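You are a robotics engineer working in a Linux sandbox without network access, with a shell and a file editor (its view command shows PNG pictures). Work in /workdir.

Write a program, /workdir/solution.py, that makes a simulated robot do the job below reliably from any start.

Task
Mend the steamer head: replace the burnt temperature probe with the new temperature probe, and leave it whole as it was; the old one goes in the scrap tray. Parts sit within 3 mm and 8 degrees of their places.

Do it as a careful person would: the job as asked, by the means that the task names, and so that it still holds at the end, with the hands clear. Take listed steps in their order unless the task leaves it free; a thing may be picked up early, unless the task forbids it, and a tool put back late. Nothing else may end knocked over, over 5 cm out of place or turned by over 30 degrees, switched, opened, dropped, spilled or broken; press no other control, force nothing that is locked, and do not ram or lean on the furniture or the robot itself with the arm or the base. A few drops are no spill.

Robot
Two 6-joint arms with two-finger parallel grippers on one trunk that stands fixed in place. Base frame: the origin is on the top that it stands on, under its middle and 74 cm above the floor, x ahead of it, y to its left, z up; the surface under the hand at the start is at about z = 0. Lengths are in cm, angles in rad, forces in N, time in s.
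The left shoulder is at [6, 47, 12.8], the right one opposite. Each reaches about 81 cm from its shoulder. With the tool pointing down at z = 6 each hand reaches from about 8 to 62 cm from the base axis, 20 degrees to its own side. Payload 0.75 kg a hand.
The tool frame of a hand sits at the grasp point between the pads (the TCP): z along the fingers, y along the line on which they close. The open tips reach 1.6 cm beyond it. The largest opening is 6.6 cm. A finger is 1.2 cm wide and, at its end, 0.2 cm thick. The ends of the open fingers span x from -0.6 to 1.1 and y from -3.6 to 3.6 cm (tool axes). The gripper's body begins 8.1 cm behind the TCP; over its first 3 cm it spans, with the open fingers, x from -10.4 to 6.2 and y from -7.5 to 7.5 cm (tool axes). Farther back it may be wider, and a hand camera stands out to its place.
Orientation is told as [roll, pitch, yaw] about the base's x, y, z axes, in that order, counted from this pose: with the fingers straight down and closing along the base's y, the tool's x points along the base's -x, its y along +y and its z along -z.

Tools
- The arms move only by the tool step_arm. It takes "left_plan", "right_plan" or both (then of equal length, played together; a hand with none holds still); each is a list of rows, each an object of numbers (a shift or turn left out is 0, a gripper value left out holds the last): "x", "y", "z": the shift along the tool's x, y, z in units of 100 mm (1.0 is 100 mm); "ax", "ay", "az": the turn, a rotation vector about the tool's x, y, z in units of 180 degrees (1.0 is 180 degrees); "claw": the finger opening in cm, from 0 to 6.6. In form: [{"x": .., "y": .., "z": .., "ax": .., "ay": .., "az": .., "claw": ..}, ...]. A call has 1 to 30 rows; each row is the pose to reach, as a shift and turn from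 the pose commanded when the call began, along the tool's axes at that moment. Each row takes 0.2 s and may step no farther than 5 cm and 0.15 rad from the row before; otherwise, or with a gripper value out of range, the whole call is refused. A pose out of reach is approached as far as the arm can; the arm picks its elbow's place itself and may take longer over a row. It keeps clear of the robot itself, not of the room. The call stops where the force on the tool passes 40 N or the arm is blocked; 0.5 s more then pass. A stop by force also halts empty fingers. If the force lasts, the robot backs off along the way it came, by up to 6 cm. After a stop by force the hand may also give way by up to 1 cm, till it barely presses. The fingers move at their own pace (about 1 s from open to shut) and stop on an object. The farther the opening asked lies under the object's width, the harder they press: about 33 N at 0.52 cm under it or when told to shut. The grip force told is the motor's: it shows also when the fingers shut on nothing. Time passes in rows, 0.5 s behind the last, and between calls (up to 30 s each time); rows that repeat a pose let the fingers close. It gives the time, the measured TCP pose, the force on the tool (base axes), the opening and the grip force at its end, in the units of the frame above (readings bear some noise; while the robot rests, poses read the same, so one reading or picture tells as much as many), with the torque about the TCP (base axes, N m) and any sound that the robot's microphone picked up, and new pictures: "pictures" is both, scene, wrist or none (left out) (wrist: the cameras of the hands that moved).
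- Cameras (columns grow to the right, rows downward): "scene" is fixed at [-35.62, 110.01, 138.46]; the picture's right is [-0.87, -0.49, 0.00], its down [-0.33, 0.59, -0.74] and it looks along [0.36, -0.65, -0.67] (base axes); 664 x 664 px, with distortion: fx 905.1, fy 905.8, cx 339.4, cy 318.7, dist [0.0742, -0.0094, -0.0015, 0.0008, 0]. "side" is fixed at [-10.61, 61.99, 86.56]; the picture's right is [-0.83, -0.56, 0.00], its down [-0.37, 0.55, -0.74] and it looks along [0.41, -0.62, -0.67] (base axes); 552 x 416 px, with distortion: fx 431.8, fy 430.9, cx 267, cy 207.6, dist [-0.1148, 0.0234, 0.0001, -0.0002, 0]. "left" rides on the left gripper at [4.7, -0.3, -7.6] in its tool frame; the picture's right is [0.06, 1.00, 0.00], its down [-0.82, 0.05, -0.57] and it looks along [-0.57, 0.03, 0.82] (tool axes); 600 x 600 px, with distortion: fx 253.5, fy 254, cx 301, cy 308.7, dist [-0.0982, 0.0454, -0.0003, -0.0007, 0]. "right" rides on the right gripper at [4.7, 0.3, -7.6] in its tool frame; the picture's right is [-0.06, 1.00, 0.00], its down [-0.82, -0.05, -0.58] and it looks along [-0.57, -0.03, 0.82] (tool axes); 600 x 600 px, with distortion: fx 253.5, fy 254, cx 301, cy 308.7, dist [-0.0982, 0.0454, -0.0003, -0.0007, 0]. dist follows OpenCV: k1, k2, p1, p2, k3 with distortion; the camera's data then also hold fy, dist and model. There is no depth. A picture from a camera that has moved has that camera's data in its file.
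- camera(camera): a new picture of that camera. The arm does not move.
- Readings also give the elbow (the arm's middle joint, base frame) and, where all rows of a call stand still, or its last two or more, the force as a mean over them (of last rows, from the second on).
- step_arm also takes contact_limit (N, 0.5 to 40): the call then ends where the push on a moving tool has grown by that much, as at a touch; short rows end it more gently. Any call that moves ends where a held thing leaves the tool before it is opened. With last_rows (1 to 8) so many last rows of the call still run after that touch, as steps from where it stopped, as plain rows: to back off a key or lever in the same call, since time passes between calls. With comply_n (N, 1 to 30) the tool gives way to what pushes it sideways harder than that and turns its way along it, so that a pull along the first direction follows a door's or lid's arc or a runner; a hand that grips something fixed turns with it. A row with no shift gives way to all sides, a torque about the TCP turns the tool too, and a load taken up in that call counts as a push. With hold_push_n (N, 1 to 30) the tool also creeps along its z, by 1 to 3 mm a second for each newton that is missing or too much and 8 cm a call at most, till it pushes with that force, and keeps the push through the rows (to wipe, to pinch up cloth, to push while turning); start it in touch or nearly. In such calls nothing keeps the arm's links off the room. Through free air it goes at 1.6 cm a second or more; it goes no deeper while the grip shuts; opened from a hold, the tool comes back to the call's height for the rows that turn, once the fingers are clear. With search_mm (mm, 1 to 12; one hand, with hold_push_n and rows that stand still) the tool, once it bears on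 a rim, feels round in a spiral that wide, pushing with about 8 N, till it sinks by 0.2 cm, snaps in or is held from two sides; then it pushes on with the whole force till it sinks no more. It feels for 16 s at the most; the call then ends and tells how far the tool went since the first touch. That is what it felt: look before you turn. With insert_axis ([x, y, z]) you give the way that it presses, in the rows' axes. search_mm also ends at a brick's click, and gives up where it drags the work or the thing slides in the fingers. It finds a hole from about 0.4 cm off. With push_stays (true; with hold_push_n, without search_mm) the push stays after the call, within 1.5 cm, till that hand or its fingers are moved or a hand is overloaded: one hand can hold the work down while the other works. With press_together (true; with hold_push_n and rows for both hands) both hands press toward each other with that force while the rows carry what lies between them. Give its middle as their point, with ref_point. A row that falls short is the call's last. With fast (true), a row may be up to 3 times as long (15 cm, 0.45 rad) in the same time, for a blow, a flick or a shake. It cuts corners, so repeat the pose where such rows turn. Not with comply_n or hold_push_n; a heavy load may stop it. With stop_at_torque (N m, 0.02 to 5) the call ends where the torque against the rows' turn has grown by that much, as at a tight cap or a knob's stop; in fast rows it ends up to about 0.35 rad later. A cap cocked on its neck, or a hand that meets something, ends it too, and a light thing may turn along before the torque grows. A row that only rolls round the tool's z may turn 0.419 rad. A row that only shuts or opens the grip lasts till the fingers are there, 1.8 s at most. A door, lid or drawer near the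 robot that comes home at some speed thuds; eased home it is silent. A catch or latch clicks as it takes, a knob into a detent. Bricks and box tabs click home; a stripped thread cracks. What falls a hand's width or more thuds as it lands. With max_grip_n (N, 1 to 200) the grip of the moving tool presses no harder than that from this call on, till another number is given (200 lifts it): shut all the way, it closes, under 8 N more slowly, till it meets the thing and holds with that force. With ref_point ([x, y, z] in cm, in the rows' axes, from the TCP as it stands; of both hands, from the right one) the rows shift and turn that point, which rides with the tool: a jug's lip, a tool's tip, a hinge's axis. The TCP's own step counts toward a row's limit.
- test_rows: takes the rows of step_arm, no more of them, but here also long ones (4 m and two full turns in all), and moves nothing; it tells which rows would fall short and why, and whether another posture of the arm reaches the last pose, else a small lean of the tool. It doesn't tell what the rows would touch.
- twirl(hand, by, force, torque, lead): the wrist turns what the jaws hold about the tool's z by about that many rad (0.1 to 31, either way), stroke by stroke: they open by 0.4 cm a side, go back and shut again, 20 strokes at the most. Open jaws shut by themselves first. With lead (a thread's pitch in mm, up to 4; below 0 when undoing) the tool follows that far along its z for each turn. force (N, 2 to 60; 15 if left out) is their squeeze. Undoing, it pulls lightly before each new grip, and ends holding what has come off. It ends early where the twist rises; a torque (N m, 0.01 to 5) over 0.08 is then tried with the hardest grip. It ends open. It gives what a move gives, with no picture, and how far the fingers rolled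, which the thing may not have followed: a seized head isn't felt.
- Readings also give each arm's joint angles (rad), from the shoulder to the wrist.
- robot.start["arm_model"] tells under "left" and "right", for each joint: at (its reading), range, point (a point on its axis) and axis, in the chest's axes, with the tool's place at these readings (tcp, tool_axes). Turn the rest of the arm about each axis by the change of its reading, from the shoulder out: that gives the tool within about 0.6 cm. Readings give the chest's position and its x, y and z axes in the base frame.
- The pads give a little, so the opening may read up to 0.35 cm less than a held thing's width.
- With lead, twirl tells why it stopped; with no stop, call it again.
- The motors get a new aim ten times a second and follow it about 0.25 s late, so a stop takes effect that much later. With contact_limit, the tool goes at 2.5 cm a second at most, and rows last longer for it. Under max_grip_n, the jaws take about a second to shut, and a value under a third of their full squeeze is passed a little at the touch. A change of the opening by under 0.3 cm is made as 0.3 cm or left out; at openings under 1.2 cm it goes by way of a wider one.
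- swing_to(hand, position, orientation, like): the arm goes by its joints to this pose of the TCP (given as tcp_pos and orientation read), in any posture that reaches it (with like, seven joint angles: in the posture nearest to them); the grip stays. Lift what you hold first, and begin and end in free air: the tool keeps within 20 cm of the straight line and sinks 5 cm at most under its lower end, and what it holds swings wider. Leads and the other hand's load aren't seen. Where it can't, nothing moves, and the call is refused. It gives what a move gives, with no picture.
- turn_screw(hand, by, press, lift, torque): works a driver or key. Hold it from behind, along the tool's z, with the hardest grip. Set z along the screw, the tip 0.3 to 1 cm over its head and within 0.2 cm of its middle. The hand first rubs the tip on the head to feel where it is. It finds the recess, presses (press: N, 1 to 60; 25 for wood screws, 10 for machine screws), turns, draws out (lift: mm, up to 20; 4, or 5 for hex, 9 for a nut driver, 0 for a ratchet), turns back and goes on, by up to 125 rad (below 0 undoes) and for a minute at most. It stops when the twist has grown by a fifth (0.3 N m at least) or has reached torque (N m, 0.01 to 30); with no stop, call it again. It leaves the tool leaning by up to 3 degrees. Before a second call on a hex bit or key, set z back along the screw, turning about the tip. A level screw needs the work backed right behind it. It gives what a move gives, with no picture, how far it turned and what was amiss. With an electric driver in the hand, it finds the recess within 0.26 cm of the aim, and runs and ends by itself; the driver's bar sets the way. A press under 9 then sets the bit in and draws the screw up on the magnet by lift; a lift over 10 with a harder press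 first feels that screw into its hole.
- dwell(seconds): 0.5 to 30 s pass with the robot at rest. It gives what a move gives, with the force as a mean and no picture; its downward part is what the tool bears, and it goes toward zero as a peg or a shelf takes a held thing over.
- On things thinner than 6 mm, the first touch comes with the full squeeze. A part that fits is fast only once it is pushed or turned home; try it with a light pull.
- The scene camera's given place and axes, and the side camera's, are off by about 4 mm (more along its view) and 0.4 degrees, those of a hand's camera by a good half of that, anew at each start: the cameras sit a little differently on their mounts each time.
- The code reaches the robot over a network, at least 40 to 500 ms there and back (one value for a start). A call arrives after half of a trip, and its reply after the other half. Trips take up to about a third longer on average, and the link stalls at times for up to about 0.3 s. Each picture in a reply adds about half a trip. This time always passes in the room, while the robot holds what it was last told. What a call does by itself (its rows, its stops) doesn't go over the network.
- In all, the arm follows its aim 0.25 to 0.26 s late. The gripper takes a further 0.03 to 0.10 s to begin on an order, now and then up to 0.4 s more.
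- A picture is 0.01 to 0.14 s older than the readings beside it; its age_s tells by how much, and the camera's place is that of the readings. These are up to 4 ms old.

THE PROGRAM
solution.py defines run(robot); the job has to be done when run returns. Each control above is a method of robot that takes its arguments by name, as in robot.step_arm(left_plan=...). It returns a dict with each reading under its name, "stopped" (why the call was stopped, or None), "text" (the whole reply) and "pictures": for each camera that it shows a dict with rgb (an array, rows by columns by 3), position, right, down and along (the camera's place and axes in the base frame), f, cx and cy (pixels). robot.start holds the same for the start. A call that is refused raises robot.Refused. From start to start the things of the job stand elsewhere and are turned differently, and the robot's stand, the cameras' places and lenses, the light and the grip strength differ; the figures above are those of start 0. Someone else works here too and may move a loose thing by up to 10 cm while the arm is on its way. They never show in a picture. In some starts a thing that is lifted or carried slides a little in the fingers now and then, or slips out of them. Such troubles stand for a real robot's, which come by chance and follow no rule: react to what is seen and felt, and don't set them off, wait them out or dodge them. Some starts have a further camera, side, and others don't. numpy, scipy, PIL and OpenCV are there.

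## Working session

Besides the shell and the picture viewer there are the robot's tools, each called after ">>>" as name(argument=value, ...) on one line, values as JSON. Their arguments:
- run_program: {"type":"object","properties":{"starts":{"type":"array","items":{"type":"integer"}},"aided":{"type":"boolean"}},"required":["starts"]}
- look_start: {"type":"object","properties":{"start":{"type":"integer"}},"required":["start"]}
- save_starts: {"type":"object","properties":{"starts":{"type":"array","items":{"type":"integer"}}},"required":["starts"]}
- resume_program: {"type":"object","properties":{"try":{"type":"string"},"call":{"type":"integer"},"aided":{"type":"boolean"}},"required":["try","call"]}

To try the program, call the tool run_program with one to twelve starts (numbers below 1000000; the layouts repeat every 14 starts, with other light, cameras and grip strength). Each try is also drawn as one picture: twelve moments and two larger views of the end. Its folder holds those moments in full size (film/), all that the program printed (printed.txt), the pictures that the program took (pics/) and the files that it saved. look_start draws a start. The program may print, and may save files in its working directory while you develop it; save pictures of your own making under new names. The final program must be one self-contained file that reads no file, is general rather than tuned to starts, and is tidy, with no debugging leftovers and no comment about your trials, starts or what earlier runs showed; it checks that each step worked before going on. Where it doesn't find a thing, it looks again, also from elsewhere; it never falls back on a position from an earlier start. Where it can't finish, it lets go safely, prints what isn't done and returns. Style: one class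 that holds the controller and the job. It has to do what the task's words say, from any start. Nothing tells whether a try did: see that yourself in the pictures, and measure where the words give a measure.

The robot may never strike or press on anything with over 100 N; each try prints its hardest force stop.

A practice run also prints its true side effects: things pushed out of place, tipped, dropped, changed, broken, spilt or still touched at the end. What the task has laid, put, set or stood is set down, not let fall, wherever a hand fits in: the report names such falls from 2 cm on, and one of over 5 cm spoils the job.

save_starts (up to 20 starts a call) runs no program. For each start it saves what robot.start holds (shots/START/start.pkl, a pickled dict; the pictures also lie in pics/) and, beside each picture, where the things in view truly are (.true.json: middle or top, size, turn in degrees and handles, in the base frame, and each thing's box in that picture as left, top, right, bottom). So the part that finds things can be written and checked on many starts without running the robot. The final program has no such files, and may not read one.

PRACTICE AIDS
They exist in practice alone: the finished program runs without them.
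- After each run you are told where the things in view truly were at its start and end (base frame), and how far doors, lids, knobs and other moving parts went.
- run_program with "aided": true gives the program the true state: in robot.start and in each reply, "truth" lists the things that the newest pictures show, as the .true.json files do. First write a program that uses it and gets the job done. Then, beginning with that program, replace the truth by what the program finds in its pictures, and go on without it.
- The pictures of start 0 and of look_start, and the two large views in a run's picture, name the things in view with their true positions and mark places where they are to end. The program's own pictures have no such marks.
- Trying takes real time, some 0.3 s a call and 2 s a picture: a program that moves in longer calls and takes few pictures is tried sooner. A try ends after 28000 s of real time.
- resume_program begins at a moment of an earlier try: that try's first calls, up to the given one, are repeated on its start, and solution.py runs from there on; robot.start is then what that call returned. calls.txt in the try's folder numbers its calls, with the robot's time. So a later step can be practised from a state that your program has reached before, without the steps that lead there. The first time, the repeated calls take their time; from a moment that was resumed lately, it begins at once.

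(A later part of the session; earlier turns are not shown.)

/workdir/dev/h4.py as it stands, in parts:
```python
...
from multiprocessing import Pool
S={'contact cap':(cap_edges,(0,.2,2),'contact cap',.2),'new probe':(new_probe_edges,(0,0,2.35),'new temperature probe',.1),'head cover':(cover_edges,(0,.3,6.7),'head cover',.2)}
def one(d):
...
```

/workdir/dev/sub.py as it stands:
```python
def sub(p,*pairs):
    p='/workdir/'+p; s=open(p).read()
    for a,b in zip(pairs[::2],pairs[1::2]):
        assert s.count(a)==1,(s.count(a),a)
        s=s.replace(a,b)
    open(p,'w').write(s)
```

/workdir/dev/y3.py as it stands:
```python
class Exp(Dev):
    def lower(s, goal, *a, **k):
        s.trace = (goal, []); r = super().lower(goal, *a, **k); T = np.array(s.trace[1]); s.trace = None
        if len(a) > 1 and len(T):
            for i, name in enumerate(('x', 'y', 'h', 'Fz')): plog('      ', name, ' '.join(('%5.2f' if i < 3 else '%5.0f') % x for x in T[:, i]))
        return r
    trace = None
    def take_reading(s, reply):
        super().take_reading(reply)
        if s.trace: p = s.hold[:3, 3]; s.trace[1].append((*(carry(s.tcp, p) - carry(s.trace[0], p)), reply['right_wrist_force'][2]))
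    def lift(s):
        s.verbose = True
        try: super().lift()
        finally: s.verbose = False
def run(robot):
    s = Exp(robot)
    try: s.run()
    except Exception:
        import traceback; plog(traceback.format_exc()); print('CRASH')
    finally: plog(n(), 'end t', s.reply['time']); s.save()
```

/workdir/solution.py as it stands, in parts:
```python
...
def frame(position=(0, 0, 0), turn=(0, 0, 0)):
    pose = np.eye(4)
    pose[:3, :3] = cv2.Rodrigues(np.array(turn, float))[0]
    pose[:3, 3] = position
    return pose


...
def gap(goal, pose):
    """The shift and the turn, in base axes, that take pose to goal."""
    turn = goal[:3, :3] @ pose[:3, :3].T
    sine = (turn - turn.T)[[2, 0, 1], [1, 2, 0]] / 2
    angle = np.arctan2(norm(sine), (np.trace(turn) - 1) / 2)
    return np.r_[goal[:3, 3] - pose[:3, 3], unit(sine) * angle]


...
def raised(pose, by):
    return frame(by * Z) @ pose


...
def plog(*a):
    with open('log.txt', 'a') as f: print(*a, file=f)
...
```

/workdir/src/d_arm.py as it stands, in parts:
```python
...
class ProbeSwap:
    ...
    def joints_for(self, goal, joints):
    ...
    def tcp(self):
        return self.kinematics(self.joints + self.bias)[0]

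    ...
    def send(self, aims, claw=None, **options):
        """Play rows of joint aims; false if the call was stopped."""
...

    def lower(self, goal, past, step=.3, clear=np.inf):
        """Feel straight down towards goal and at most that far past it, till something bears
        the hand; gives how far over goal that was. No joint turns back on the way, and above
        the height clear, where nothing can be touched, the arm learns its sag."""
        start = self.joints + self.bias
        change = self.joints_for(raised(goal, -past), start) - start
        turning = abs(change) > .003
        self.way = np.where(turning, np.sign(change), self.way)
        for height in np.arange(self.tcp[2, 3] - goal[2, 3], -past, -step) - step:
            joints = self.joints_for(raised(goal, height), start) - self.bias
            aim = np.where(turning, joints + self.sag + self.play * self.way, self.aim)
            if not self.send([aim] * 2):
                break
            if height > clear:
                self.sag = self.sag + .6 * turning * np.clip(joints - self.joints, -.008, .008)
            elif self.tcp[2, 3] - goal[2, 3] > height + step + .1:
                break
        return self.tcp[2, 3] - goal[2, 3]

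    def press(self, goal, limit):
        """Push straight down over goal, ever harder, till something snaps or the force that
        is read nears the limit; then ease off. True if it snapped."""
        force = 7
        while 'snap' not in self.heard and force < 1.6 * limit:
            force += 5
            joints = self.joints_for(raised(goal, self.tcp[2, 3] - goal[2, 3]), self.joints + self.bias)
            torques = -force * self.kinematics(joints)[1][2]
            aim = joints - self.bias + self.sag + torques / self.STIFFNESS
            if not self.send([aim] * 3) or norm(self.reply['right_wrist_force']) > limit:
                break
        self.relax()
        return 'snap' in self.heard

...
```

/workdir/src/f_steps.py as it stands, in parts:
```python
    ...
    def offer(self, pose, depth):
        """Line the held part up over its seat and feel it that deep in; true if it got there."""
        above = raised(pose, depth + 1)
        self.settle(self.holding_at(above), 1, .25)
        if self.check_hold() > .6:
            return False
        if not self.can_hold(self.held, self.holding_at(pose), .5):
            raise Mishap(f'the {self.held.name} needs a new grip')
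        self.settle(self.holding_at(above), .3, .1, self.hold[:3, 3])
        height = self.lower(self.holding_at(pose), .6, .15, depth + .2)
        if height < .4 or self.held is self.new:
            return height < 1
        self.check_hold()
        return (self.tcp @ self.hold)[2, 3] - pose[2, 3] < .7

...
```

```bash
cd /workdir; for r in runs/028*; do echo == $r; sed -n '/==== put in the new probe/,$p' $r/log.txt | grep -vE "fix jump|====|taken" | grep -vE "confirm (new|head).*ok" | sed 's/temperature //' | cut -c1-185; done
```

```text
== runs/028_start2002
114 mv [46.8  -2.23  3.04] err [0.   0.07 0.03] [-0.   0.2  0. ] F [-6.7, -5.1, -2.3] op 1.05
115 mv [46.8  -2.23  9.33] err [-0.1   0.07 -1.36] [-0.9  1.2  0.2] F [0.4, -0.5, -5.1] op 1.05
118 hold 0.32 change [ 0.13  0.02 -0.29] [-0.2  0.4  0.2] [ 31.52 -21.15   7.19] tilt 0 yaw -90 | true@118 [31.5, -21.2, 7.2] 0 57.0
142 lowered to -0.03
       x  0.01 -0.01 -0.04 -0.01 -0.03  0.01  0.10  0.10  0.08  0.02  0.02  0.04  0.03  0.02  0.04  0.04  0.02  0.02  0.02  0.04  0.03  0.03
       y  0.01  0.00 -0.01 -0.02 -0.05 -0.06 -0.03 -0.05 -0.06 -0.03  0.00 -0.01  0.00 -0.02 -0.04 -0.02 -0.02 -0.01 -0.04 -0.01 -0.01 -0.00
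       h  2.81  2.58  2.48  2.32  2.14  2.04  1.87  1.78  1.65  1.47  1.30  1.18  1.01  0.89  0.71  0.65  0.47  0.29  0.16  0.08 -0.03 -0.03
       Fz     3     3     3     3     2     2     3     3     3     3     4     3     3     4     4     3     4     4     3     4     8    14
155 confirm contact cap ok [0.61, 0.57] [ 31.89 -17.35   3.72] tilt 19 yaw -90 | true@155 [31.9, -17.3, 3.7] 20 -89.0
164 mv [ 32.49 -18.16   4.5 ] err [-0.06  0.02 -0.1 ] [-0.1 -0.1 -0.1] F [0.1, -0.1, -4.2] op 2.03
165 mv [ 32.49 -18.16   9.14] err [ 0.02 -0.12 -0.2 ] [-0.1  0.2 -0.1] F [0.5, 0.6, -4.9] op 2.03
169 hold 0.14 change [ 0.07 -0.02 -0.13] [ 0.4 -1.1 -0.8] [ 31.57 -20.95   9.24] tilt 1 yaw -89 | true@169 [31.6, -20.9, 9.2] 0 -89.0
187 lowered to 2.34
       x  0.00 -0.04 -0.07  0.03 -0.02 -0.03 -0.04  0.01 -0.00  0.04  0.05  0.06  0.03  0.02  0.03  0.07  0.09
       y -0.01 -0.06 -0.06 -0.01  0.03  0.02 -0.04  0.03  0.03  0.05  0.06  0.05  0.03  0.05  0.02  0.08  0.06
       h  4.40  4.21  4.09  4.00  3.75  3.74  3.68  3.61  3.48  3.31  3.20  3.03  2.88  2.72  2.59  2.44  2.34
       Fz     3    -1     1     2     2     1     2     2     3     3     3     3     3     3     3     3     3
188 hold 0.06 change [ 0.01  0.   -0.06] [ 0.  -0.2 -0.7] [ 31.69 -20.74   6.98] tilt 1 yaw -89 | true@188 [31.7, -20.7, 6.9] 0 -90.0
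189 mv [ 32.25 -21.37   7.69] err [0.07 0.1  0.12] [ 0.1 -0.1 -0. ] F [0.6, -0.7, -4.2] op 2.03
190 mv [ 32.25 -21.37   9.11] err [-0.02 -0.01  0.14] [ 0.  -0.   0.4] F [1.2, 1.1, -5.2] op 2.03
192 hold 0.06 change [-0.   -0.    0.06] [-0.1  0.3  0.6] [ 31.66 -20.77   9.24] tilt 0 yaw -91 | true@192 [31.6, -20.8, 9.2] 0 -91.0
226 lowered to 0.11
       x -0.07 -0.07  0.21  0.15  0.02  0.11  0.09  0.06  0.07  0.07  0.05  0.07  0.06  0.07  0.09  0.09  0.10  0.12  0.11  0.09  0.11  0.17  0.15  0.16  0.16  0.11  0.11  0.11  0.03  0
       y -0.06 -0.06 -0.09 -0.09 -0.02  0.02  0.02  0.02  0.01 -0.00 -0.02 -0.02 -0.05 -0.02 -0.01  0.02  0.02 -0.00  0.01  0.02  0.01  0.08  0.07  0.07  0.05  0.04  0.01 -0.01 -0.02 -0
       h  4.34  4.32  4.29  4.11  3.84  3.64  3.55  3.43  3.33  3.18  3.04  2.86  2.73  2.52  2.43  2.32  2.16  2.04  1.82  1.70  1.50  1.33  1.27  1.05  0.89  0.83  0.70  0.57  0.34  0
       Fz     2     2     2     3     0     2     2     3     3     4     3     4     3     2     3     3     3     3     3     3     4     3     4     3     3     3     3     5     4  
230 !! t 448.4 snap None at [ 31.53 -21.37   4.95]
231 pressed True [ 0.01 -0.08  0.01] [[-2, 0, 17], [-2, -1, 21]]
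238 confirm contact cap ok [0.71, 0.69] [ 31.61 -20.77   4.52] tilt 1 yaw -91 | true@238 [31.6, -20.8, 4.6] 0 -91.0
250 mv [ 15.79 -19.     3.7 ] err [-0.05 -0.06 -0.06] [-0.1 -0.   0.1] F [-0.3, -0.5, -5.3] op 1.52
251 mv [ 15.79 -19.    10.97] err [-0.07 -0.1  -0.1 ] [0.1 0.1 0.3] F [0.7, 0.8, -5.4] op 1.52
254 hold 0.18 change [ 0.14  0.03 -0.12] [-0.2  0.   0.2] [ 31.64 -20.85   8.24] tilt 0 yaw -90 | true@254 [31.6, -20.8, 8.2] 1 -90.0
267 lowered to 0.16
       x -0.09 -0.07 -0.00 -0.01 -0.00 -0.07 -0.04  0.04  0.05  0.05  0.05
       y -0.04 -0.02  0.02  0.01  0.00  0.03  0.08  0.02 -0.00  0.02  0.03
       h  1.34  1.21  1.12  0.93  0.63  0.59  0.46  0.34  0.23  0.20  0.16
       Fz     2     2     2     2     2     2     1     2     2     5    10
272 !! t 527.4 snap None at [ 31.51 -21.35   7.76]
273 pressed True [-0.03 -0.02  0.06] [[2, 1, 20], [2, 3, 24]]
284 end t 551.4
== runs/028_start2005
117 mv [25.91 10.31  2.63] err [-0.07 -0.22 -0.67] [-0.6  0.2  0. ] F [1.3, 2.4, -3.0] op 1.05
118 mv [25.91 10.31  2.93] err [-0.12 -0.3  -0.93] [-0.8  0.4  0.1] F [-0.1, 0.4, -3.1] op 1.05
119 mv [25.91 10.31  3.23] err [-0.1  -0.22 -0.9 ] [-0.8  0.4  0.1] F [-0.2, -1.2, -4.1] op 1.05
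120 mv [25.91 10.31  3.53] err [-0.08 -0.19 -0.99] [-0.8  0.4  0.2] F [-0.1, -1.0, -4.5] op 1.05
121 mv [25.91 10.31  8.93] err [-0.08 -0.11 -0.91] [-1.2  0.6  0.1] F [3.2, 9.7, -0.8] op 1.05
127 hold 0.32 change [ 0.2   0.01 -0.25] [-0.1  1.   0.1] [ 31.56 -21.02   7.12] tilt 1 yaw -90 | true@127 [31.6, -21.0, 7.1] 0 -67.0
143 lowered to 1.54
       x  0.07 -0.04 -0.11 -0.13 -0.13 -0.04 -0.07 -0.04 -0.02 -0.04 -0.01
       y  0.04  0.06  0.12  0.12  0.12  0.17  0.16  0.11  0.11  0.08  0.01
       h  2.80  2.68  2.39  2.29  2.27  2.13  2.01  1.88  1.70  1.60  1.54
       Fz     2     3     1     2     2     4     3     4     4     6     9
144 mv [ 31.95 -20.64   5.85] err [-0.11 -0.05 -0.26] [-0.7  0.7 -0.1] F [0.2, 0.1, -5.6] op 1.05
145 mv [ 31.95 -20.64   6.15] err [-0.04  0.04 -0.06] [-0.1  0.1  0.2] F [5.6, 5.0, -2.1] op 1.05
146 mv [ 31.95 -20.64   8.76] err [-0.17 -0.14 -0.2 ] [-0.2  0.6  0.2] F [-0.1, 0.9, -5.0] op 1.05
148 hold 0.07 change [ 0.02  0.   -0.07] [-0.  -0.2  0. ] [ 31.64 -21.04   6.91] tilt 0 yaw -90 | true@148 [31.7, -21.0, 6.9] 0 -67.0
171 lowered to 0.01
       x  0.07 -0.04 -0.07 -0.05 -0.11 -0.14 -0.10 -0.05 -0.04 -0.00 -0.02 -0.02 -0.01 -0.08 -0.05 -0.09 -0.06 -0.03 -0.04 -0.01 -0.02 -0.00
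       y  0.05  0.08  0.13  0.09  0.15  0.13  0.15  0.16  0.07 -0.02 -0.02 -0.03 -0.00 -0.06 -0.02 -0.05 -0.01 -0.02 -0.01 -0.02 -0.02 -0.01
       h  2.88  2.56  2.52  2.34  2.21  2.00  1.87  1.83  1.68  1.46  1.29  1.14  0.99  0.69  0.55  0.45  0.29  0.17  0.11  0.02  0.02  0.01
       Fz     3     2     3     3     3     3     2     5     6     4     3     3     3     2     2     3     2     4     4     8    11    16
184 confirm contact cap ok [0.67, 0.66] [ 31.72 -17.51   3.78] tilt 25 yaw -89 | true@184 [31.7, -17.5, 3.8] 26 -89.0
191 mv [ 32.3  -17.51   4.8 ] err [-0.15  0.01 -0.19] [-0.2  0.5  0.3] F [-0.2, 0.5, -5.0] op 1.99
192 mv [ 32.3  -17.51   9.31] err [-0.09  0.09 -0.32] [-0.3  0.5  0.1] F [0.1, -0.2, -5.4] op 1.99
196 hold 0.09 change [ 0.   -0.04 -0.08] [ 0.9 -0.8  0.5] [ 31.53 -21.08   9.23] tilt 0 yaw -91 | true@196 [31.5, -21.0, 9.2] 1 -91.0
233 lowered to 0.15
       x -0.06 -0.04 -0.03 -0.00 -0.08 -0.07 -0.05  0.01  0.04  0.02  0.03  0.04  0.05  0.08  0.06  0.07  0.13  0.09  0.08  0.07  0.09  0.10  0.12  0.12  0.04  0.06  0.05  0.00  0.02 -0
       y  0.15  0.09  0.04 -0.00 -0.10 -0.09 -0.05 -0.05 -0.07 -0.11 -0.13 -0.16 -0.17 -0.17 -0.19 -0.19 -0.14 -0.14 -0.16 -0.14 -0.17 -0.13 -0.12 -0.07 -0.17 -0.17 -0.15 -0.12 -0.10 -0
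       h  4.42  4.26  4.12  3.99  3.81  3.77  3.64  3.40  3.27  3.14  3.01  2.86  2.67  2.60  2.47  2.37  2.16  1.98  1.77  1.67  1.55  1.31  1.26  1.15  0.96  0.82  0.62  0.42  0.39  0
       Fz     3     3     3     3     3     4     4     3     3     3     3     4     3     2     4     3     2     3     3     3     2     2     4     3     2     3     4     3     3  
236 !! t 409.7 snap None at [ 31.77 -21.23   5.22]
237 pressed True [-0.04 -0.08  0.05] [[2, 2, 12], [2, 3, 13]]
244 confirm contact cap ok [0.76, 0.75] [ 31.61 -20.78   4.53] tilt 0 yaw -91 | true@244 [31.6, -20.8, 4.6] 0 -90.0
256 mv [ 15.37 -18.62   3.68] err [-0.02  0.01  0.07] [ 0.2 -0.   0.1] F [0.6, -0.2, -5.4] op 1.5
257 mv [ 15.37 -18.62  10.85] err [-0.07  0.06 -0.01] [-0.  -0.2  0. ] F [0.2, 1.0, -5.6] op 1.5
260 hold 0.10 change [ 0.07 -0.   -0.08] [ 0.  -0.   0.2] [ 31.51 -20.77   8.23] tilt 0 yaw -90 | true@260 [31.5, -20.8, 8.2] 1 -90.0
272 lowered to 0.16
       x  0.03 -0.08 -0.04  0.10 -0.05 -0.07  0.00 -0.01 -0.01 -0.04 -0.01
       y  0.08 -0.04  0.00  0.03  0.05  0.02  0.07  0.07  0.02  0.02  0.02
       h  1.38  1.22  1.09  0.93  0.83  0.81  0.65  0.49  0.31  0.18  0.16
       Fz     2     2     2     2     2     2     2     2     3     5     6
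277 !! t 479.5 snap None at [ 31.79 -21.49   7.71]
278 pressed True [-0.03  0.03  0.03] [[0, 0, 18], [1, 2, 22]]
289 end t 501.7
== runs/028_start306
124 mv [27.52  8.39  3.18] err [ 0.02 -0.08 -0.31] [-0.4 -0.  -0. ] F [1.3, 1.5, -2.9] op 1.06
125 mv [27.52  8.39  3.48] err [-0.08 -0.02 -0.56] [-0.4  0.4 -0.3] F [0.9, 2.8, -3.5] op 1.06
126 mv [27.52  8.39  3.78] err [ 0.1  -0.17 -0.53] [-0.8  0.2 -0.2] F [-1.0, -0.9, -3.6] op 1.06
127 mv [27.52  8.39  9.36] err [ 0.04 -0.08 -0.94] [-0.7  0.2 -0.2] F [0.3, 1.1, -3.9] op 1.04
132 hold 0.24 change [ 0.1  -0.03 -0.22] [ 0.5  0.5 -0.3] [ 31.56 -21.09   6.98] tilt 1 yaw -90 | true@132 [31.5, -21.1, 7.0] 1 -175.0
156 lowered to -0.04
       x  0.02  0.09  0.09 -0.03 -0.03 -0.03 -0.03 -0.03 -0.07 -0.06 -0.05 -0.04 -0.05 -0.03 -0.01 -0.00 -0.00  0.00  0.00 -0.00 -0.00  0.01
       y -0.01 -0.00  0.05 -0.02  0.01  0.02 -0.01  0.03 -0.03 -0.00 -0.00 -0.01 -0.02 -0.00  0.02  0.02  0.03  0.02  0.02  0.02  0.03  0.03
       h  2.87  2.67  2.58  2.42  2.25  1.99  1.93  1.74  1.64  1.52  1.39  1.19  1.16  0.93  0.78  0.61  0.56  0.43  0.22 -0.02 -0.04 -0.05
       Fz     2     2     2     1     2     2     2     3     4     3     4     2     3     2     3     3     4     3     2     3    10    13
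169 confirm contact cap ok [0.71, 0.64] [ 31.74 -17.4    3.82] tilt 23 yaw -90 | true@169 [31.7, -17.3, 3.8] 24 -90.0
177 mv [ 32.18 -18.11   4.71] err [-0.03 -0.01 -0.09] [-0.1  0.1  0. ] F [-0.5, 0.2, -4.2] op 2.02
178 mv [ 32.18 -18.11   9.22] err [-0.06 -0.   -0.11] [-0.1  0.2 -0.1] F [0.0, 0.0, -4.3] op 2.02
182 hold 0.11 change [ 0.09 -0.01 -0.07] [ 0.5 -0.5 -0.3] [ 31.62 -20.98   9.14] tilt 0 yaw -90 | true@182 [31.6, -20.9, 9.1] 0 -90.0
219 lowered to 0.19
       x -0.05 -0.02  0.13  0.07  0.10  0.04  0.05  0.00  0.03 -0.04 -0.00 -0.02 -0.06 -0.10 -0.10 -0.11 -0.09 -0.16 -0.17 -0.11 -0.09 -0.09 -0.06 -0.04 -0.12 -0.10 -0.04 -0.05 -0.08 -0
       y -0.03 -0.01 -0.03 -0.09 -0.06 -0.14 -0.09 -0.04 -0.04 -0.11 -0.06 -0.05 -0.10 -0.16 -0.13 -0.15 -0.15 -0.18 -0.20 -0.15 -0.13 -0.11 -0.10 -0.07 -0.13 -0.13 -0.08 -0.08 -0.07 -0
       h  4.48  4.32  4.11  4.04  3.99  3.76  3.64  3.43  3.34  3.08  3.00  2.89  2.72  2.48  2.33  2.23  2.07  1.84  1.72  1.61  1.47  1.27  1.12  1.00  0.86  0.73  0.51  0.49  0.27  0
       Fz     2     2     3     3     2     3     3     2     1     2     2     3     3     3     3     3     3     2     3     2     2     2     2     3     3     3     2     3     2  
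222 !! t 374.4 snap None at [ 31.55 -21.19   5.35]
223 pressed True [-0.04 -0.05  0.09] [[0, 0, 10], [1, 1, 12]]
230 confirm contact cap ok [0.74, 0.77] [ 31.61 -20.8    4.57] tilt 0 yaw -89 | true@230 [31.6, -20.8, 4.6] 0 -89.0
242 mv [ 15.49 -18.95   3.76] err [ 0.    0.03 -0.12] [-0.1  0.2  0. ] F [0.4, 0.7, -5.5] op 1.51
243 mv [ 15.49 -18.95  10.93] err [0.   0.06 0.11] [-0.2  0.1  0.2] F [0.2, -0.5, -6.1] op 1.51
246 hold 0.15 change [ 0.09  0.01 -0.12] [-0.  -0.1  0. ] [ 31.69 -20.79   8.28] tilt 0 yaw -90 | true@246 [31.7, -20.8, 8.2] 0 -90.0
260 lowered to 0.18
       x -0.04  0.03  0.04 -0.09 -0.10 -0.07 -0.01 -0.03 -0.00 -0.03 -0.01
       y  0.02  0.07  0.07 -0.01 -0.04 -0.04  0.03  0.04  0.05  0.05  0.06
       h  1.54  1.42  1.15  0.92  0.75  0.67  0.52  0.43  0.26  0.19  0.18
       Fz     0     2     2     2     1     1     1     2     3     3     8
264 !! t 441.4 snap None at [ 31.54 -21.27   7.88]
265 pressed True [-0.01 -0.01  0.06] [[0, 1, 16], [-1, -2, 18]]
276 end t 462.9
== runs/028_start307
122 mv [34.36  2.71  3.17] err [-0.1  -0.1  -0.58] [-0.3  0.2  0.1] F [1.4, 2.7, -3.1] op 1.04
123 mv [34.36  2.71  3.47] err [-0.17 -0.2  -0.8 ] [-0.7  0.6  0. ] F [0.3, 0.4, -4.6] op 1.04
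124 mv [34.36  2.71  3.77] err [-0.21 -0.18 -0.9 ] [-0.7  0.7  0.1] F [0.9, 1.4, -4.3] op 1.04
125 mv [34.36  2.71  4.07] err [-0.18 -0.11 -0.86] [-0.6  0.7  0.1] F [1.0, 1.0, -4.2] op 1.04
126 mv [34.36  2.71  9.39] err [-0.22  0.04 -0.85] [-0.8  0.8  0.3] F [1.2, 1.2, -3.8] op 1.04
130 hold 0.20 change [ 0.09  0.02 -0.18] [-0.3  0.4  0.3] [ 31.61 -21.05   6.83] tilt 0 yaw -90 | true@130 [31.6, -21.0, 6.8] 0 20.0
156 lowered to -0.07
       x  0.06  0.05  0.10  0.00  0.07  0.12  0.08  0.13  0.13  0.01  0.03  0.05  0.04  0.03  0.03 -0.01  0.04  0.05  0.02  0.03  0.04  0.06
       y -0.11 -0.16 -0.15 -0.03 -0.01 -0.05 -0.10 -0.10 -0.06 -0.08 -0.06 -0.07 -0.06 -0.08 -0.07 -0.08 -0.08 -0.06 -0.10 -0.08 -0.07 -0.04
       h  2.82  2.64  2.54  2.25  2.17  2.08  1.79  1.70  1.63  1.53  1.36  1.21  1.07  0.91  0.82  0.72  0.45  0.26  0.18 -0.02 -0.05 -0.07
       Fz     2     3     3     2     1     3     2     4     4     3     3     2     3     3     2     3     3     3     3     3     8    14
169 confirm contact cap ok [0.71, 0.69] [ 31.63 -17.37   3.83] tilt 23 yaw -90 | true@169 [31.6, -17.3, 3.8] 24 -89.0
179 mv [ 31.03 -17.4    4.77] err [-0.05  0.04 -0.14] [-0.1  0.4  0.2] F [-0.6, 0.6, -4.9] op 2.0
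180 mv [ 31.03 -17.4    9.26] err [-0.08 -0.03 -0.22] [-0.5  0.2 -0.3] F [1.1, 0.9, -5.1] op 2.0
184 hold 0.14 change [ 0.06  0.04 -0.12] [-0.6 -0.7  0. ] [ 31.54 -21.06   9.29] tilt 1 yaw -90 | true@184 [31.5, -21.0, 9.2] 1 -90.0
220 lowered to 0.21
       x -0.13 -0.13 -0.14 -0.14  0.01  0.05  0.06  0.09  0.15  0.11  0.13  0.11  0.10  0.12  0.13  0.13  0.10  0.08  0.12  0.08  0.10  0.12  0.11  0.04  0.05  0.09  0.04  0.01  0.00  0
       y -0.05 -0.05 -0.10 -0.10  0.08  0.13  0.12  0.16  0.21  0.18  0.19  0.13  0.13  0.18  0.17  0.17  0.14  0.10  0.13  0.10  0.14  0.12  0.12  0.07  0.08  0.11  0.04 -0.02 -0.04 -0
       h  4.28  4.27  4.12  4.11  3.81  3.68  3.55  3.45  3.28  3.15  2.96  2.79  2.59  2.50  2.39  2.21  2.09  1.92  1.77  1.57  1.47  1.30  1.17  1.00  0.91  0.79  0.68  0.33  0.23  0
       Fz     0     0     1     1     2     2     2     2     3     3     3     2     3     3     3     3     3     3     3     2     3     4     3     3     3     3     6     3     5  
222 !! t 413.5 snap None at [ 31.6  -20.74   5.29]
223 pressed True [-0.03 -0.11  0.11] [[-3, -4, 9], [-3, -3, 15]]
230 confirm contact cap ok [0.8, 0.8] [ 31.61 -20.82   4.59] tilt 0 yaw -90 | true@230 [31.6, -20.8, 4.6] 0 -90.0
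243 mv [ 14.49 -18.74   3.88] err [-0.02 -0.11 -0.06] [-0.3  0.   0.7] F [-0.3, -0.6, -5.1] op 1.52
244 mv [ 14.49 -18.74  11.08] err [-0.28 -0.01 -0.17] [0.1 0.1 0.4] F [0.1, 0.7, -5.3] op 1.52
247 hold 0.13 change [ 0.07 -0.01 -0.11] [ 0.1 -0.   0.1] [ 31.62 -20.78   8.36] tilt 0 yaw -90 | true@247 [31.7, -20.8, 8.3] 0 -90.0
264 lowered to 0.13
       x  0.14 -0.00 -0.03  0.06  0.06  0.04 -0.07 -0.05 -0.03 -0.03 -0.03 -0.02
       y  0.10 -0.04  0.03  0.11  0.10  0.05 -0.04 -0.00 -0.00  0.00  0.02  0.03
       h  1.37  1.25  1.11  0.97  0.78  0.73  0.47  0.44  0.32  0.17  0.14  0.14
       Fz     1     1     2     2     2     2     1     2     2     3    10    13
268 !! t 495.9 snap None at [ 31.62 -20.82   7.96]
269 pressed True [-0.06  0.01  0.05] [[0, -1, 14], [2, 3, 19]]
280 end t 519.6
```

```bash
cd /workdir/dev; cat > e1.py <<'E'
from sub import sub
p='src/d_arm.py' if 'def lower' in open('/workdir/src/d_arm.py').read() else 'src/e_job.py'
s=open('/workdir/'+p).read(); a=s.index('    def lower('); b=s.index('    def press(')
sub(p, s[a:b], '''    def lower(self, goal, past, step=.3):
        """Feel straight down towards goal and at most that far past it, till something bears
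        the hand; gives how far over goal that was. It steers without turning a joint back."""
        start, steer, pushes = self.joints + self.bias, np.zeros(3), []
        change = self.joints_for(raised(goal, -past), start) - start
        self.way = np.where(abs(change) > .003, np.sign(change), self.way)
        for height in np.arange(self.tcp[2, 3] - goal[2, 3], -past, -step) - step:
            joints, before = self.joints_for(frame(steer + height * Z) @ goal, start), self.tcp
            done = self.send([joints - self.bias + self.sag + self.play * self.way] * 2)
            miss = gap(raised(goal, height), self.tcp)[:3]
            steer = (.8 * steer + .5 * miss) * [1, 1, 0]
            pushes.append(self.reply['right_wrist_force'][2])
            borne = gap(before, self.tcp)[2] < step / 2 and pushes[-1] > np.median(pushes) + 6
            if borne or miss[2] < -.45 or not done:
                break
        return self.tcp[2, 3] - goal[2, 3]

''')
sub('src/f_steps.py', ".6, .15, depth + .2)", ".6, .15)")
sub('dev/y3.py', "if len(a) > 1 and len(T):", "if len(T):", "for i, name in enumerate(('x', 'y', 'h', 'Fz')): plog('      ', name, ' '.join(('%5.2f' if i < 3 else '%5.0f') % x for x in T[:, i]))",
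 "for i, name in enumerate(('x', 'y', 'h', 'F')): plog('      ', name, ' '.join('%3.0f' % (x * (100, 100, 100, 1)[i]) for x in T[:, i]))", "s.verbose = True", "s.verbose = False")
E
python3 e1.py && rm e1.py && cd .. && ./mk.sh y3 && grep -c "steer" solution.py
```

```text
4
```

>>> run_program(starts=[2005,306,307,308,309,310], aided=true)

```text
start 2005: the program ran to its end; ended at 749 s after 388 calls; force stops 1, the hardest at 40 N; side effects: none; picture: runs/029_start2005/film.png
truly, at the start (base frame, cm): head cover middle [31.6, -20.7, 6.7], turned -90.0 degrees; head scrap top [23.5, -42.1, 0.4], turned -102.0 degrees; machine base middle [35.1, 45.0, 2.3], turned -90.0 degrees; scrap tray middle [23.5, -42.1, 1.1], turned -102.0 degrees; wiring chart middle [63.5, 45.0, 13.3], turned -90.0 degrees; steamer head leaflet middle [58.0, -32.4, 13.3], turned -88.0 degrees; red lead middle [36.9, 24.5, 0.3]; red plug middle [28.0, 26.6, 0.7], turned 90.0 degrees; red plug middle [28.0, 22.4, 0.7], turned 90.0 degrees; green plug middle [28.0, 18.1, 0.7], turned 90.0 degrees; green lead middle [36.9, 16.0, 0.3]; green plug middle [28.0, 13.9, 0.7], turned 90.0 degrees
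truly, at the end (base frame, cm): head cover middle [31.6, -20.7, 6.7], turned -90.0 degrees; burnt temperature probe middle [23.6, -41.9, 2.8], turned -94.0 degrees; head scrap top [23.5, -42.1, 0.4], turned -102.0 degrees; machine base middle [35.1, 45.0, 2.3], turned -90.0 degrees; wiring chart middle [63.5, 45.0, 13.3], turned -90.0 degrees; probe holder middle [36.0, -0.5, 1.2], turned -124.0 degrees; steamer head leaflet middle [58.0, -32.4, 13.3], turned -88.0 degrees; scrap tray middle [23.5, -42.1, 1.1], turned -102.0 degrees; red lead middle [36.9, 24.5, 0.3]; red plug middle [28.0, 26.6, 0.7], turned 90.0 degrees; red plug middle [28.0, 22.4, 0.7], turned 90.0 degrees; green plug middle [28.0, 18.1, 0.7], turned 90.0 degrees; green lead middle [36.9, 16.0, 0.3]; green plug middle [28.0, 13.9, 0.7], turned 90.0 degrees
On the way to press on the contact cap: the contact cap has shifted in the fingers.
The head is mended.

start 306: the program ran to its end; ended at 528 s after 300 calls; force stops 0; side effects: none; picture: runs/029_start306/film.png
truly, at the start (base frame, cm): new temperature probe middle [26.8, 8.5, 2.4], turned -172.0 degrees; head cover middle [31.6, -20.7, 6.7], turned -90.0 degrees; head scrap top [32.9, -46.4, 0.4], turned -51.0 degrees; machine base middle [35.1, 45.0, 2.3], turned -90.0 degrees; wiring chart middle [63.5, 45.0, 13.3], turned -90.0 degrees; red lead middle [36.9, 24.5, 0.3]; red plug middle [28.0, 26.6, 0.7], turned 90.0 degrees; red plug middle [28.0, 22.4, 0.7], turned 90.0 degrees; scrap tray middle [32.9, -46.4, 1.1], turned -51.0 degrees; green plug middle [28.0, 18.1, 0.7], turned 90.0 degrees; green lead middle [36.9, 16.0, 0.3]; green plug middle [28.0, 13.9, 0.7], turned 90.0 degrees
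truly, at the end (base frame, cm): head cover middle [31.6, -20.7, 6.7], turned -90.0 degrees; burnt temperature probe middle [33.1, -46.4, 2.8], turned -90.0 degrees; head scrap top [33.0, -46.4, 0.4], turned -51.0 degrees; machine base middle [35.1, 45.0, 2.3], turned -90.0 degrees; wiring chart middle [63.5, 45.0, 13.3], turned -90.0 degrees; red lead middle [36.9, 24.5, 0.3]; red plug middle [28.0, 26.6, 0.7], turned 90.0 degrees; probe holder middle [37.0, -1.9, 1.2], turned -77.0 degrees; steamer head leaflet middle [59.1, -9.3, 13.3], turned -85.0 degrees; red plug middle [28.0, 22.4, 0.7], turned 90.0 degrees; scrap tray middle [33.0, -46.4, 1.1], turned -51.0 degrees; green plug middle [28.0, 18.1, 0.7], turned 90.0 degrees; green lead middle [36.9, 16.0, 0.3]; green plug middle [28.0, 13.9, 0.7], turned 90.0 degrees
On the way to press on the cover: the head cover is not where it was.
The head is mended.

start 307: the program ran to its end; ended at 498 s after 266 calls; force stops 0; side effects: none; picture: runs/029_start307/film.png
truly, at the start (base frame, cm): new temperature probe middle [35.2, 2.3, 2.4], turned 27.0 degrees; head cover middle [31.6, -20.7, 6.7], turned -90.0 degrees; head scrap top [22.4, -42.5, 0.4], turned -70.0 degrees; machine base middle [35.1, 45.0, 2.3], turned -90.0 degrees; wiring chart middle [63.5, 45.0, 13.3], turned -90.0 degrees; scrap tray middle [22.4, -42.5, 1.1], turned -70.0 degrees; red lead middle [36.9, 24.6, 0.3]; red plug middle [28.0, 26.6, 0.7], turned 90.0 degrees; red plug middle [28.0, 22.4, 0.7], turned 90.0 degrees; steamer head leaflet middle [56.4, -14.8, 13.3], turned -92.0 degrees; green plug middle [28.0, 18.1, 0.7], turned 90.0 degrees; green lead middle [36.9, 16.0, 0.3]
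truly, at the end (base frame, cm): new temperature probe middle [31.6, -21.0, 3.8], turned 29.0 degrees; head cover middle [31.6, -20.7, 6.7], turned -90.0 degrees; burnt temperature probe middle [22.5, -42.3, 2.8], turned -90.0 degrees; head scrap top [22.4, -42.5, 0.4], turned -70.0 degrees; machine base middle [35.1, 45.0, 2.3], turned -90.0 degrees; steamer head leaflet middle [56.4, -14.8, 13.3], turned -92.0 degrees; wiring chart middle [63.5, 45.0, 13.3], turned -90.0 degrees; scrap tray middle [22.4, -42.5, 1.1], turned -70.0 degrees; probe holder middle [29.6, 3.5, 1.2], turned -103.0 degrees; red lead middle [36.9, 24.6, 0.3]; red plug middle [28.0, 26.6, 0.7], turned 90.0 degrees; red plug middle [28.0, 22.4, 0.7], turned 90.0 degrees; green plug middle [28.0, 18.1, 0.7], turned 90.0 degrees; green plug middle [28.0, 13.9, 0.7], turned 90.0 degrees; green lead middle [36.9, 16.0, 0.3]
The head is mended.

start 308: the program ran to its end; ended at 522 s after 265 calls; force stops 0; side effects: none; picture: runs/029_start308/film.png
truly, at the start (base frame, cm): new temperature probe middle [46.0, -1.9, 2.4], turned 42.0 degrees; head cover middle [31.6, -20.7, 6.7], turned -90.0 degrees; head scrap top [21.7, -42.0, 0.4], turned -96.0 degrees; machine base middle [35.1, 45.0, 2.3], turned -90.0 degrees; wiring chart middle [63.5, 45.0, 13.3], turned -90.0 degrees; scrap tray middle [21.7, -42.0, 1.1], turned -96.0 degrees; steamer head leaflet middle [54.9, -32.0, 13.3], turned -96.0 degrees; red lead middle [36.9, 24.6, 0.3]; red plug middle [28.0, 26.6, 0.7], turned 90.0 degrees; red plug middle [28.0, 22.4, 0.7], turned 90.0 degrees; green plug middle [28.0, 18.1, 0.7], turned 90.0 degrees; green lead middle [36.9, 16.0, 0.3]; probe holder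 middle [38.4, 1.8, 1.2], turned -105.0 degrees; green plug middle [28.0, 13.9, 0.7], turned 90.0 degrees
truly, at the end (base frame, cm): new temperature probe middle [31.6, -21.0, 3.8], turned 58.0 degrees; head cover middle [31.6, -20.7, 6.7], turned -90.0 degrees; burnt temperature probe middle [22.0, -41.8, 2.8], turned -90.0 degrees; head scrap top [21.8, -42.0, 0.4], turned -96.0 degrees; machine base middle [35.1, 45.0, 2.3], turned -90.0 degrees; steamer head leaflet middle [54.9, -32.0, 13.3], turned -96.0 degrees; wiring chart middle [63.5, 45.0, 13.3], turned -90.0 degrees; scrap tray middle [21.8, -42.0, 1.1], turned -96.0 degrees; probe holder middle [38.4, 1.8, 1.2], turned -105.0 degrees; red lead middle [36.9, 24.6, 0.3]; red plug middle [28.0, 26.6, 0.7], turned 90.0 degrees; red plug middle [28.0, 22.4, 0.7], turned 90.0 degrees; green plug middle [28.0, 18.1, 0.7], turned 90.0 degrees; green lead middle [36.9, 16.0, 0.3]; green plug middle [28.0, 13.9, 0.7], turned 90.0 degrees
The head is mended.

start 309: the program ran to its end; ended at 454 s after 266 calls; force stops 0; side effects: none; picture: runs/029_start309/film.png
truly, at the start (base frame, cm): new temperature probe middle [34.8, -3.2, 2.4], turned -6.0 degrees; head cover middle [31.6, -20.7, 6.7], turned -90.0 degrees; head scrap top [28.1, -43.3, 0.4], turned -86.0 degrees; machine base middle [35.1, 45.0, 2.3], turned -90.0 degrees; wiring chart middle [63.5, 45.0, 13.3], turned -90.0 degrees; red lead middle [36.9, 24.6, 0.3]; red plug middle [28.0, 26.6, 0.7], turned 90.0 degrees; red plug middle [28.0, 22.4, 0.7], turned 90.0 degrees; scrap tray middle [28.1, -43.3, 1.1], turned -86.0 degrees; green plug middle [28.0, 18.1, 0.7], turned 90.0 degrees; green lead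 middle [36.9, 16.0, 0.3]; steamer head leaflet middle [59.1, -17.9, 13.3], turned -101.0 degrees
truly, at the end (base frame, cm): new temperature probe middle [31.7, -21.0, 3.8], turned -1.0 degrees; head cover middle [31.6, -20.7, 6.7], turned -90.0 degrees; burnt temperature probe middle [28.3, -43.1, 2.8], turned -97.0 degrees; head scrap top [28.1, -43.3, 0.4], turned -86.0 degrees; machine base middle [35.1, 45.0, 2.3], turned -90.0 degrees; wiring chart middle [63.5, 45.0, 13.3], turned -90.0 degrees; red lead middle [36.9, 24.6, 0.3]; red plug middle [28.0, 26.6, 0.7], turned 90.0 degrees; steamer head leaflet middle [59.1, -17.9, 13.3], turned -101.0 degrees; scrap tray middle [28.1, -43.3, 1.1], turned -86.0 degrees; red plug middle [28.0, 22.4, 0.7], turned 90.0 degrees; probe holder middle [33.7, 4.0, 1.2], turned -89.0 degrees; green plug middle [28.0, 18.1, 0.7], turned 90.0 degrees; green lead middle [36.9, 16.0, 0.3]; green plug middle [28.0, 13.9, 0.7], turned 90.0 degrees
On the way to press on the cover: a part slipped out of the fingers.
The head is mended.

start 310: the program ran to its end; ended at 413 s after 260 calls; force stops 0; side effects: none; picture: runs/029_start310/film.png
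truly, at the start (base frame, cm): new temperature probe middle [21.2, -1.0, 2.4], turned -82.0 degrees; head cover middle [31.6, -20.7, 6.7], turned -90.0 degrees; head scrap top [24.7, -41.6, 0.4], turned -83.0 degrees; machine base middle [35.1, 45.0, 2.3], turned -90.0 degrees; wiring chart middle [63.5, 45.0, 13.3], turned -90.0 degrees; red lead middle [36.9, 24.6, 0.3]; red plug middle [28.0, 26.6, 0.7], turned 90.0 degrees; scrap tray middle [24.7, -41.6, 1.1], turned -83.0 degrees; red plug middle [28.0, 22.4, 0.7], turned 90.0 degrees; steamer head leaflet middle [54.1, -29.1, 13.3], turned -102.0 degrees; green plug middle [28.0, 18.1, 0.7], turned 90.0 degrees; green lead middle [36.9, 16.0, 0.3]; green plug middle [28.0, 13.9, 0.7], turned 90.0 degrees
truly, at the end (base frame, cm): new temperature probe middle [31.6, -20.9, 3.8], turned -77.0 degrees; head cover middle [31.6, -20.7, 6.7], turned -90.0 degrees; burnt temperature probe middle [24.9, -41.4, 2.8], turned -90.0 degrees; head scrap top [24.8, -41.6, 0.4], turned -83.0 degrees; machine base middle [35.1, 45.0, 2.3], turned -90.0 degrees; wiring chart middle [63.5, 45.0, 13.3], turned -90.0 degrees; steamer head leaflet middle [54.1, -29.1, 13.3], turned -102.0 degrees; red lead middle [36.9, 24.6, 0.3]; red plug middle [28.0, 26.6, 0.7], turned 90.0 degrees; scrap tray middle [24.8, -41.6, 1.1], turned -83.0 degrees; red plug middle [28.0, 22.4, 0.7], turned 90.0 degrees; probe holder middle [38.2, 2.8, 1.2], turned -55.0 degrees; green plug middle [28.0, 18.1, 0.7], turned 90.0 degrees; green lead middle [36.9, 16.0, 0.3]; green plug middle [28.0, 13.9, 0.7], turned 90.0 degrees
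The head is mended.
```

```bash
cd /workdir; sed -n '/==== put in the new probe/,$p' runs/029_start2005/log.txt | grep -vE "fix jump" | sed 's/temperature //' | cut -c1-150; for r in runs/029_start3*; do echo == $r;  sed -n '/==== press on the contact/,/==== press on the cover/p' $r/log.txt | grep -E "lowered|^     | hold " | cut -c1-150; done
```

```text
 97 ==== put in the new probe t 185.9
104 confirm new probe ok [0.73, 0.73] [25.44 10.18  1.87] tilt 0 yaw -90 | true@104 [25.8, 10.0, 2.4] 0 -74.0
115 taken new probe 1.05 slant 0.30 yaw 1.63 [25.41 10.14  1.94] tilt 0 yaw -86 | true@115 [25.7, 10.1, 2.4] 1 -74.0
122 hold 0.28 change [ 0.15 -0.01 -0.24] [ 0.2  0.6 -0.1] [ 31.57 -21.03   7.07] tilt 1 yaw -90 | true@122 [31.6, -21.1, 7.1] 1 -77.0
151 lowered to -0.12
       x  11   6   6   9   5   4  -3   1   8   7   7   5   5   3   3   6   3   6   1   4   2   4   4   4
       y   7   2   0  -1  -4  -7  -2   1   0  -1   1  -0  -1  -0   0   2   2  -1  -6  -4  -2  -2  -1   2
       h 296 284 270 259 237 222 197 191 175 173 156 145 130 118 100  83  66  52  38  22  -2 -11 -12 -12
       F   2   1   2   3   2   4   3   3   3   3   3   4   3   4   4   4   4   4   2   3   4   8   9  14
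158 confirm new probe ok [0.71, 0.71] [ 31.65 -21.     3.79] tilt 0 yaw -90 | true@158 [31.7, -21.0, 3.8] 0 -78.0
158 ==== press on the contact cap t 299.8
164 confirm contact cap ok [0.69, 0.6] [ 31.65 -17.36   3.76] tilt 23 yaw -90 | true@164 [31.6, -17.3, 3.8] 23 -90.0
169 taken contact cap 1.99 slant 0.41 yaw 1.56 [ 31.64 -17.38   3.77] tilt 24 yaw -90 | true@169 [31.7, -17.3, 3.8] 23 -90.0
175 hold 0.48 change [ 0.43  0.01 -0.19] [-0.1  5.8  0.4] [ 31.64 -21.22   9.33] tilt 6 yaw -90 | true@175 [31.6, -21.1, 9.1] 7 -90.0
198 !! t 364.3 None stopped in row 2 (right hand): the force on the tool passed its limit at 40 N (the reading at [ 31.44 -21.06   6.83]
198 lowered to 1.76
       x   5   7   6   9  12   2   2   5   7  10   9   5   5   9  -3  -4  16 -33
       y  -2  -6  -2  -1  -1  -6 -11  -8  -7  -7  -5  -9  -1   2 -13 -10 -12   8
       h 440 420 398 384 372 353 344 331 321 301 292 267 254 244 221 213 201 176
       F   2   3   2   4   3   3   3   2   3   3   3   4   2   3   3   2   2  -0
199 MISHAP the contact cap has shifted in the fingers 
209 lowered to 0.00
       x   0  -1  -7  -6  -4  -1
       y   5   6  -4  -5  -2   1
       h 115  87  50  26  -0  -0
       F   2   3   3   2   6  16
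219 confirm contact cap ok [0.61, 0.73] [ 31.66 -16.09   3.43] tilt 6 yaw -93 | true@219 [31.7, -16.0, 3.4] 5 -92.0
225 confirm new probe NO [0.24, 0.4] [ 31.65 -21.     3.79] tilt 0 yaw -90 | true@225 [31.6, -20.2, 3.8] 5 -16.0
262 confirm new probe NO [0.25, 0.34] [ 31.08 -18.16   1.93] tilt 92 yaw -165 | true@262 [32.3, -21.2, 3.7] 2 102.0
266 confirm new probe NO [0.17, 0.33] [ 32.17 -18.02   1.99] tilt 88 yaw -19 | true@266 [31.6, -21.8, 3.7] 3 84.0
272 confirm new probe NO [0.21, 0.24] [ 31.82 -14.28   2.18] tilt 100 yaw -3 | true@272 [32.3, -20.8, 3.8] 2 92.0
276 confirm new probe NO [0.33, 0.19] [ 31.57 -13.37   3.24] tilt 87 yaw -117 | true@276 [31.9, -22.5, 4.1] 68 -174.0
282 confirm new probe ok [0.65, 0.64] [ 31.57 -21.04   3.89] tilt 1 yaw -90 | true@282 [31.6, -21.0, 3.8] 0 -162.0
289 taken contact cap 1.99 slant 0.10 yaw 1.52 [ 31.67 -16.09   3.41] tilt 6 yaw -93 | true@289 [31.6, -16.0, 3.4] 5 -93.0
294 hold 0.13 change [ 0.13 -0.02 -0.02] [0.4 0.4 0.5] [ 31.57 -20.92   9.15] tilt 1 yaw -90 | true@294 [31.5, -20.9, 9.1] 1 -90.0
329 lowered to 0.10
       x   0   1  -2  -1  -9  -3  -3  -3  -4  -2  -2   0   8   4   1   1  -0  -1   1  -1  -0   1   4   5   8   2   3   2  -1  -1  -0   1
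       y  12   8   7   8  -2   5   5   4   4   4   2   5  10   9   6  -0  -2   0   0  -1  -0   3   5   7   7   3   1  -0  -2  -3  -3  -3
       h 455 441 428 408 383 371 354 340 328 316 306 282 268 258 238 226 210 199 183 170 149 137 118 106  98  69  57  38  25  11  10  10
       F   2   2   3   2   1   3   3   3   3   3   4   3   3   2   3   3   3   3   4   4   3   3   4   3   3   1   2   3   3   4   9  11
331 !! t 651.5 snap None at [ 31.79 -21.42   5.03]
332 pressed True [ 0.02 -0.07  0.01] [[-2, -2, 7], [-1, -2, 10]]
339 confirm contact cap ok [0.74, 0.75] [ 31.61 -20.79   4.54] tilt 1 yaw -90 | true@339 [31.6, -20.8, 4.6] 0 -90.0
339 ==== press on the cover t 667.5
345 confirm head cover ok [0.85, 0.93] [ 15.03 -18.62   2.28] tilt 0 yaw -90 | true@345 [15.1, -18.5, 2.2] 0 -90.0
351 taken head cover 1.5 slant 0.00 yaw 1.57 [ 15.   -18.58   2.21] tilt 0 yaw -90 | true@351 [15.2, -18.5, 2.2] 0 -90.0
356 hold 0.50 change [0.03 0.01 0.49] [-0.1 -0.5 -0.1] [ 31.66 -20.66   7.71] tilt 1 yaw -90 | true@356 [31.7, -20.7, 7.7] 1 -90.0
371 lowered to 0.15
       x   8   4  11  12   7   9   2   5  -4   6   7   7
       y  -8 -10  -3  -4  -6  -6 -10  -9  -1   0   6   6
       h 138 129 110 104  86  80  58  51  36  24  16  15
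       F   3   3   3   2   3   2   2   5   2   5  11  13
376 !! t 727.2 snap None at [ 31.78 -21.51   8.4 ]
377 pressed True [-0.03  0.03  0.06] [[1, 2, 19], [3, 3, 26]]
384 confirm head cover ok [0.85, 0.93] [ 31.64 -20.65   6.66] tilt 0 yaw -90 | true@384 [31.6, -20.7, 6.7] 0 -90.0
388 end t 749.3
== runs/029_start306
170 hold 0.17 change [ 0.07  0.09 -0.13] [-1.4 -0.5 -0.9] [ 31.49 -21.02   9.22] tilt 2 yaw -90 | true@170 [31.5, -21.0, 9.1] 2 -89.0
203 lowered to 0.20
       x  -2  -4  -7  -6  -0  -4  -3  -1  -2  -1   3  -1  -1   4   1   8   3   3   4   7  -1   1  -2  -2  -2 -10  -4  -4  -3  -2  -3
       y   4   5   0   2   7   2   3   6   2   7   6  -4  -2  -3  -5   1  -2  -1  -1   3  -3  -2   3   7  10   4  -2  -3  -2  -1  -0
       h 443 421 403 386 375 354 349 327 309 296 282 264 256 243 226 219 196 183 177 164 147 132 109 101  89  73  66  40  23  21  20
       F   3   2   2   2   2   2   2   2   2   3   3   3   3   4   2   3   2   2   4   4   3   2   2   2   2   3   2   3   4   8  11
== runs/029_start307
177 hold 0.10 change [ 0.08 -0.04 -0.04] [ 0.8 -0.4  0.5] [ 31.67 -21.04   9.19] tilt 1 yaw -91 | true@177 [31.7, -21.0, 9.1] 1 -91.0
209 lowered to 0.20
       x -22 -25 -25 -14 -13 -11  -6  -5  -4  -6 -13  -9 -21 -19 -12 -10  -5  -5  -4   1 -10  -8 -10 -10  -8  -2   1  -5  -4  -2  -0
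       y  13   6   8   5   3   8   9   4   7   6  -4  -0 -12 -11  -3  -1   2  -1   2   6  -4  -3  -7  -7  -4   2   2  -6  -6  -3  -2
       h 422 415 408 394 389 370 343 329 323 307 284 275 252 242 231 218 199 182 176 159 142 130 102  92  68  63  58  36  24  21  20
       F   0   3   2   3   2   3   2   2   2   2   3   4   2   2   3   3   3   2   3   3   2   3   3   2   2   3   4   2   5   7  10
== runs/029_start308
173 hold 0.08 change [0.06 0.06 0.01] [-0.8 -0.4  0.3] [ 31.58 -20.97   9.13] tilt 1 yaw -90 | true@173 [31.6, -20.9, 9.1] 1 -90.0
206 lowered to 0.13
       x  -2   1   2   1   1   1   2  -2  -0  -2  -1   0  -7  -4  -2  -1  -4  -0   3   3   0   1  -0   3   4  -1  -2  -6  -4  -2   0
       y  -1  -2   4   1  -0  -0   2   1  -2  -0  -1   1  -6  -2  -1  -2  -4   0   2   4   2   1  -0   3   2  -1  -3  -6  -5  -3  -2
       h 442 431 419 403 396 378 364 347 334 318 302 291 265 249 236 220 215 192 180 173 155 133 130 116  94  75  61  48  15  14  13
       F   3   2   2   3   3   2   3   2   3   4   3   2   3   2   3   3   2   3   2   3   2   3   3   4   3   2   3   3   4   6  12
== runs/029_start309
161 hold 0.14 change [ 0.08  0.02 -0.11] [-0.4 -0.9  0.2] [ 31.73 -21.22   9.19] tilt 0 yaw -91 | true@161 [31.8, -21.2, 9.1] 1 -91.0
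193 lowered to 0.14
       x  -3   1   3   2   2   5   6   6   7  -1   5   6  -2  -1   3   3   2   2   3   3   3   5   8   7  10   2  -1  -1  -2  -2
       y   4   8  -2  -9  -7  -2  -5  -5  -0  -3  -2  -1  -8 -10  -4  -5  -5  -9  -4  -5  -7  -6  -3   0  -1  -7  -4  -1  -2  -2
       h 441 425 410 396 382 374 359 346 323 307 290 277 260 253 233 217 201 187 166 150 138 123 103  91  78  63  49  31  18  14
       F   2   2   3   2   2   2   3   3   3   3   2   2   3   3   2   3   3   2   2   2   3   2   4   4   2   2   4   3   4  10
== runs/029_start310
170 hold 0.08 change [ 0.05 -0.   -0.06] [ 0.  -0.5  0.4] [ 31.73 -21.02   9.26] tilt 0 yaw -90 | true@170 [31.7, -21.0, 9.2] 0 -91.0
202 lowered to 0.14
       x  -6  -6  -1   1  -5  -3  -1  -3  -2  -2   1  -5  -3  -2  -1   3  -1  -2  -0  -0   1  -3   1   3   2   4   1  -1  -0   1   2
       y  -5  -7  -1   1  -5  -4  -2  -3  -1  -4   2  -8  -3  -1   2   2  -0  -1  -6  -6  -3  -6  -3  -1  -5  -2  -7  -4  -4  -3  -3
       h 434 424 407 402 381 366 356 343 324 308 292 274 254 250 235 218 196 183 165 161 149 119 113  99  85  66  51  34  19  15  14
       F   1   2   2   2   2   3   4   3   3   3   2   3   2   2   4   3   3   3   3   3   3   3   2   4   3   3   3   3   2   7  12
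```

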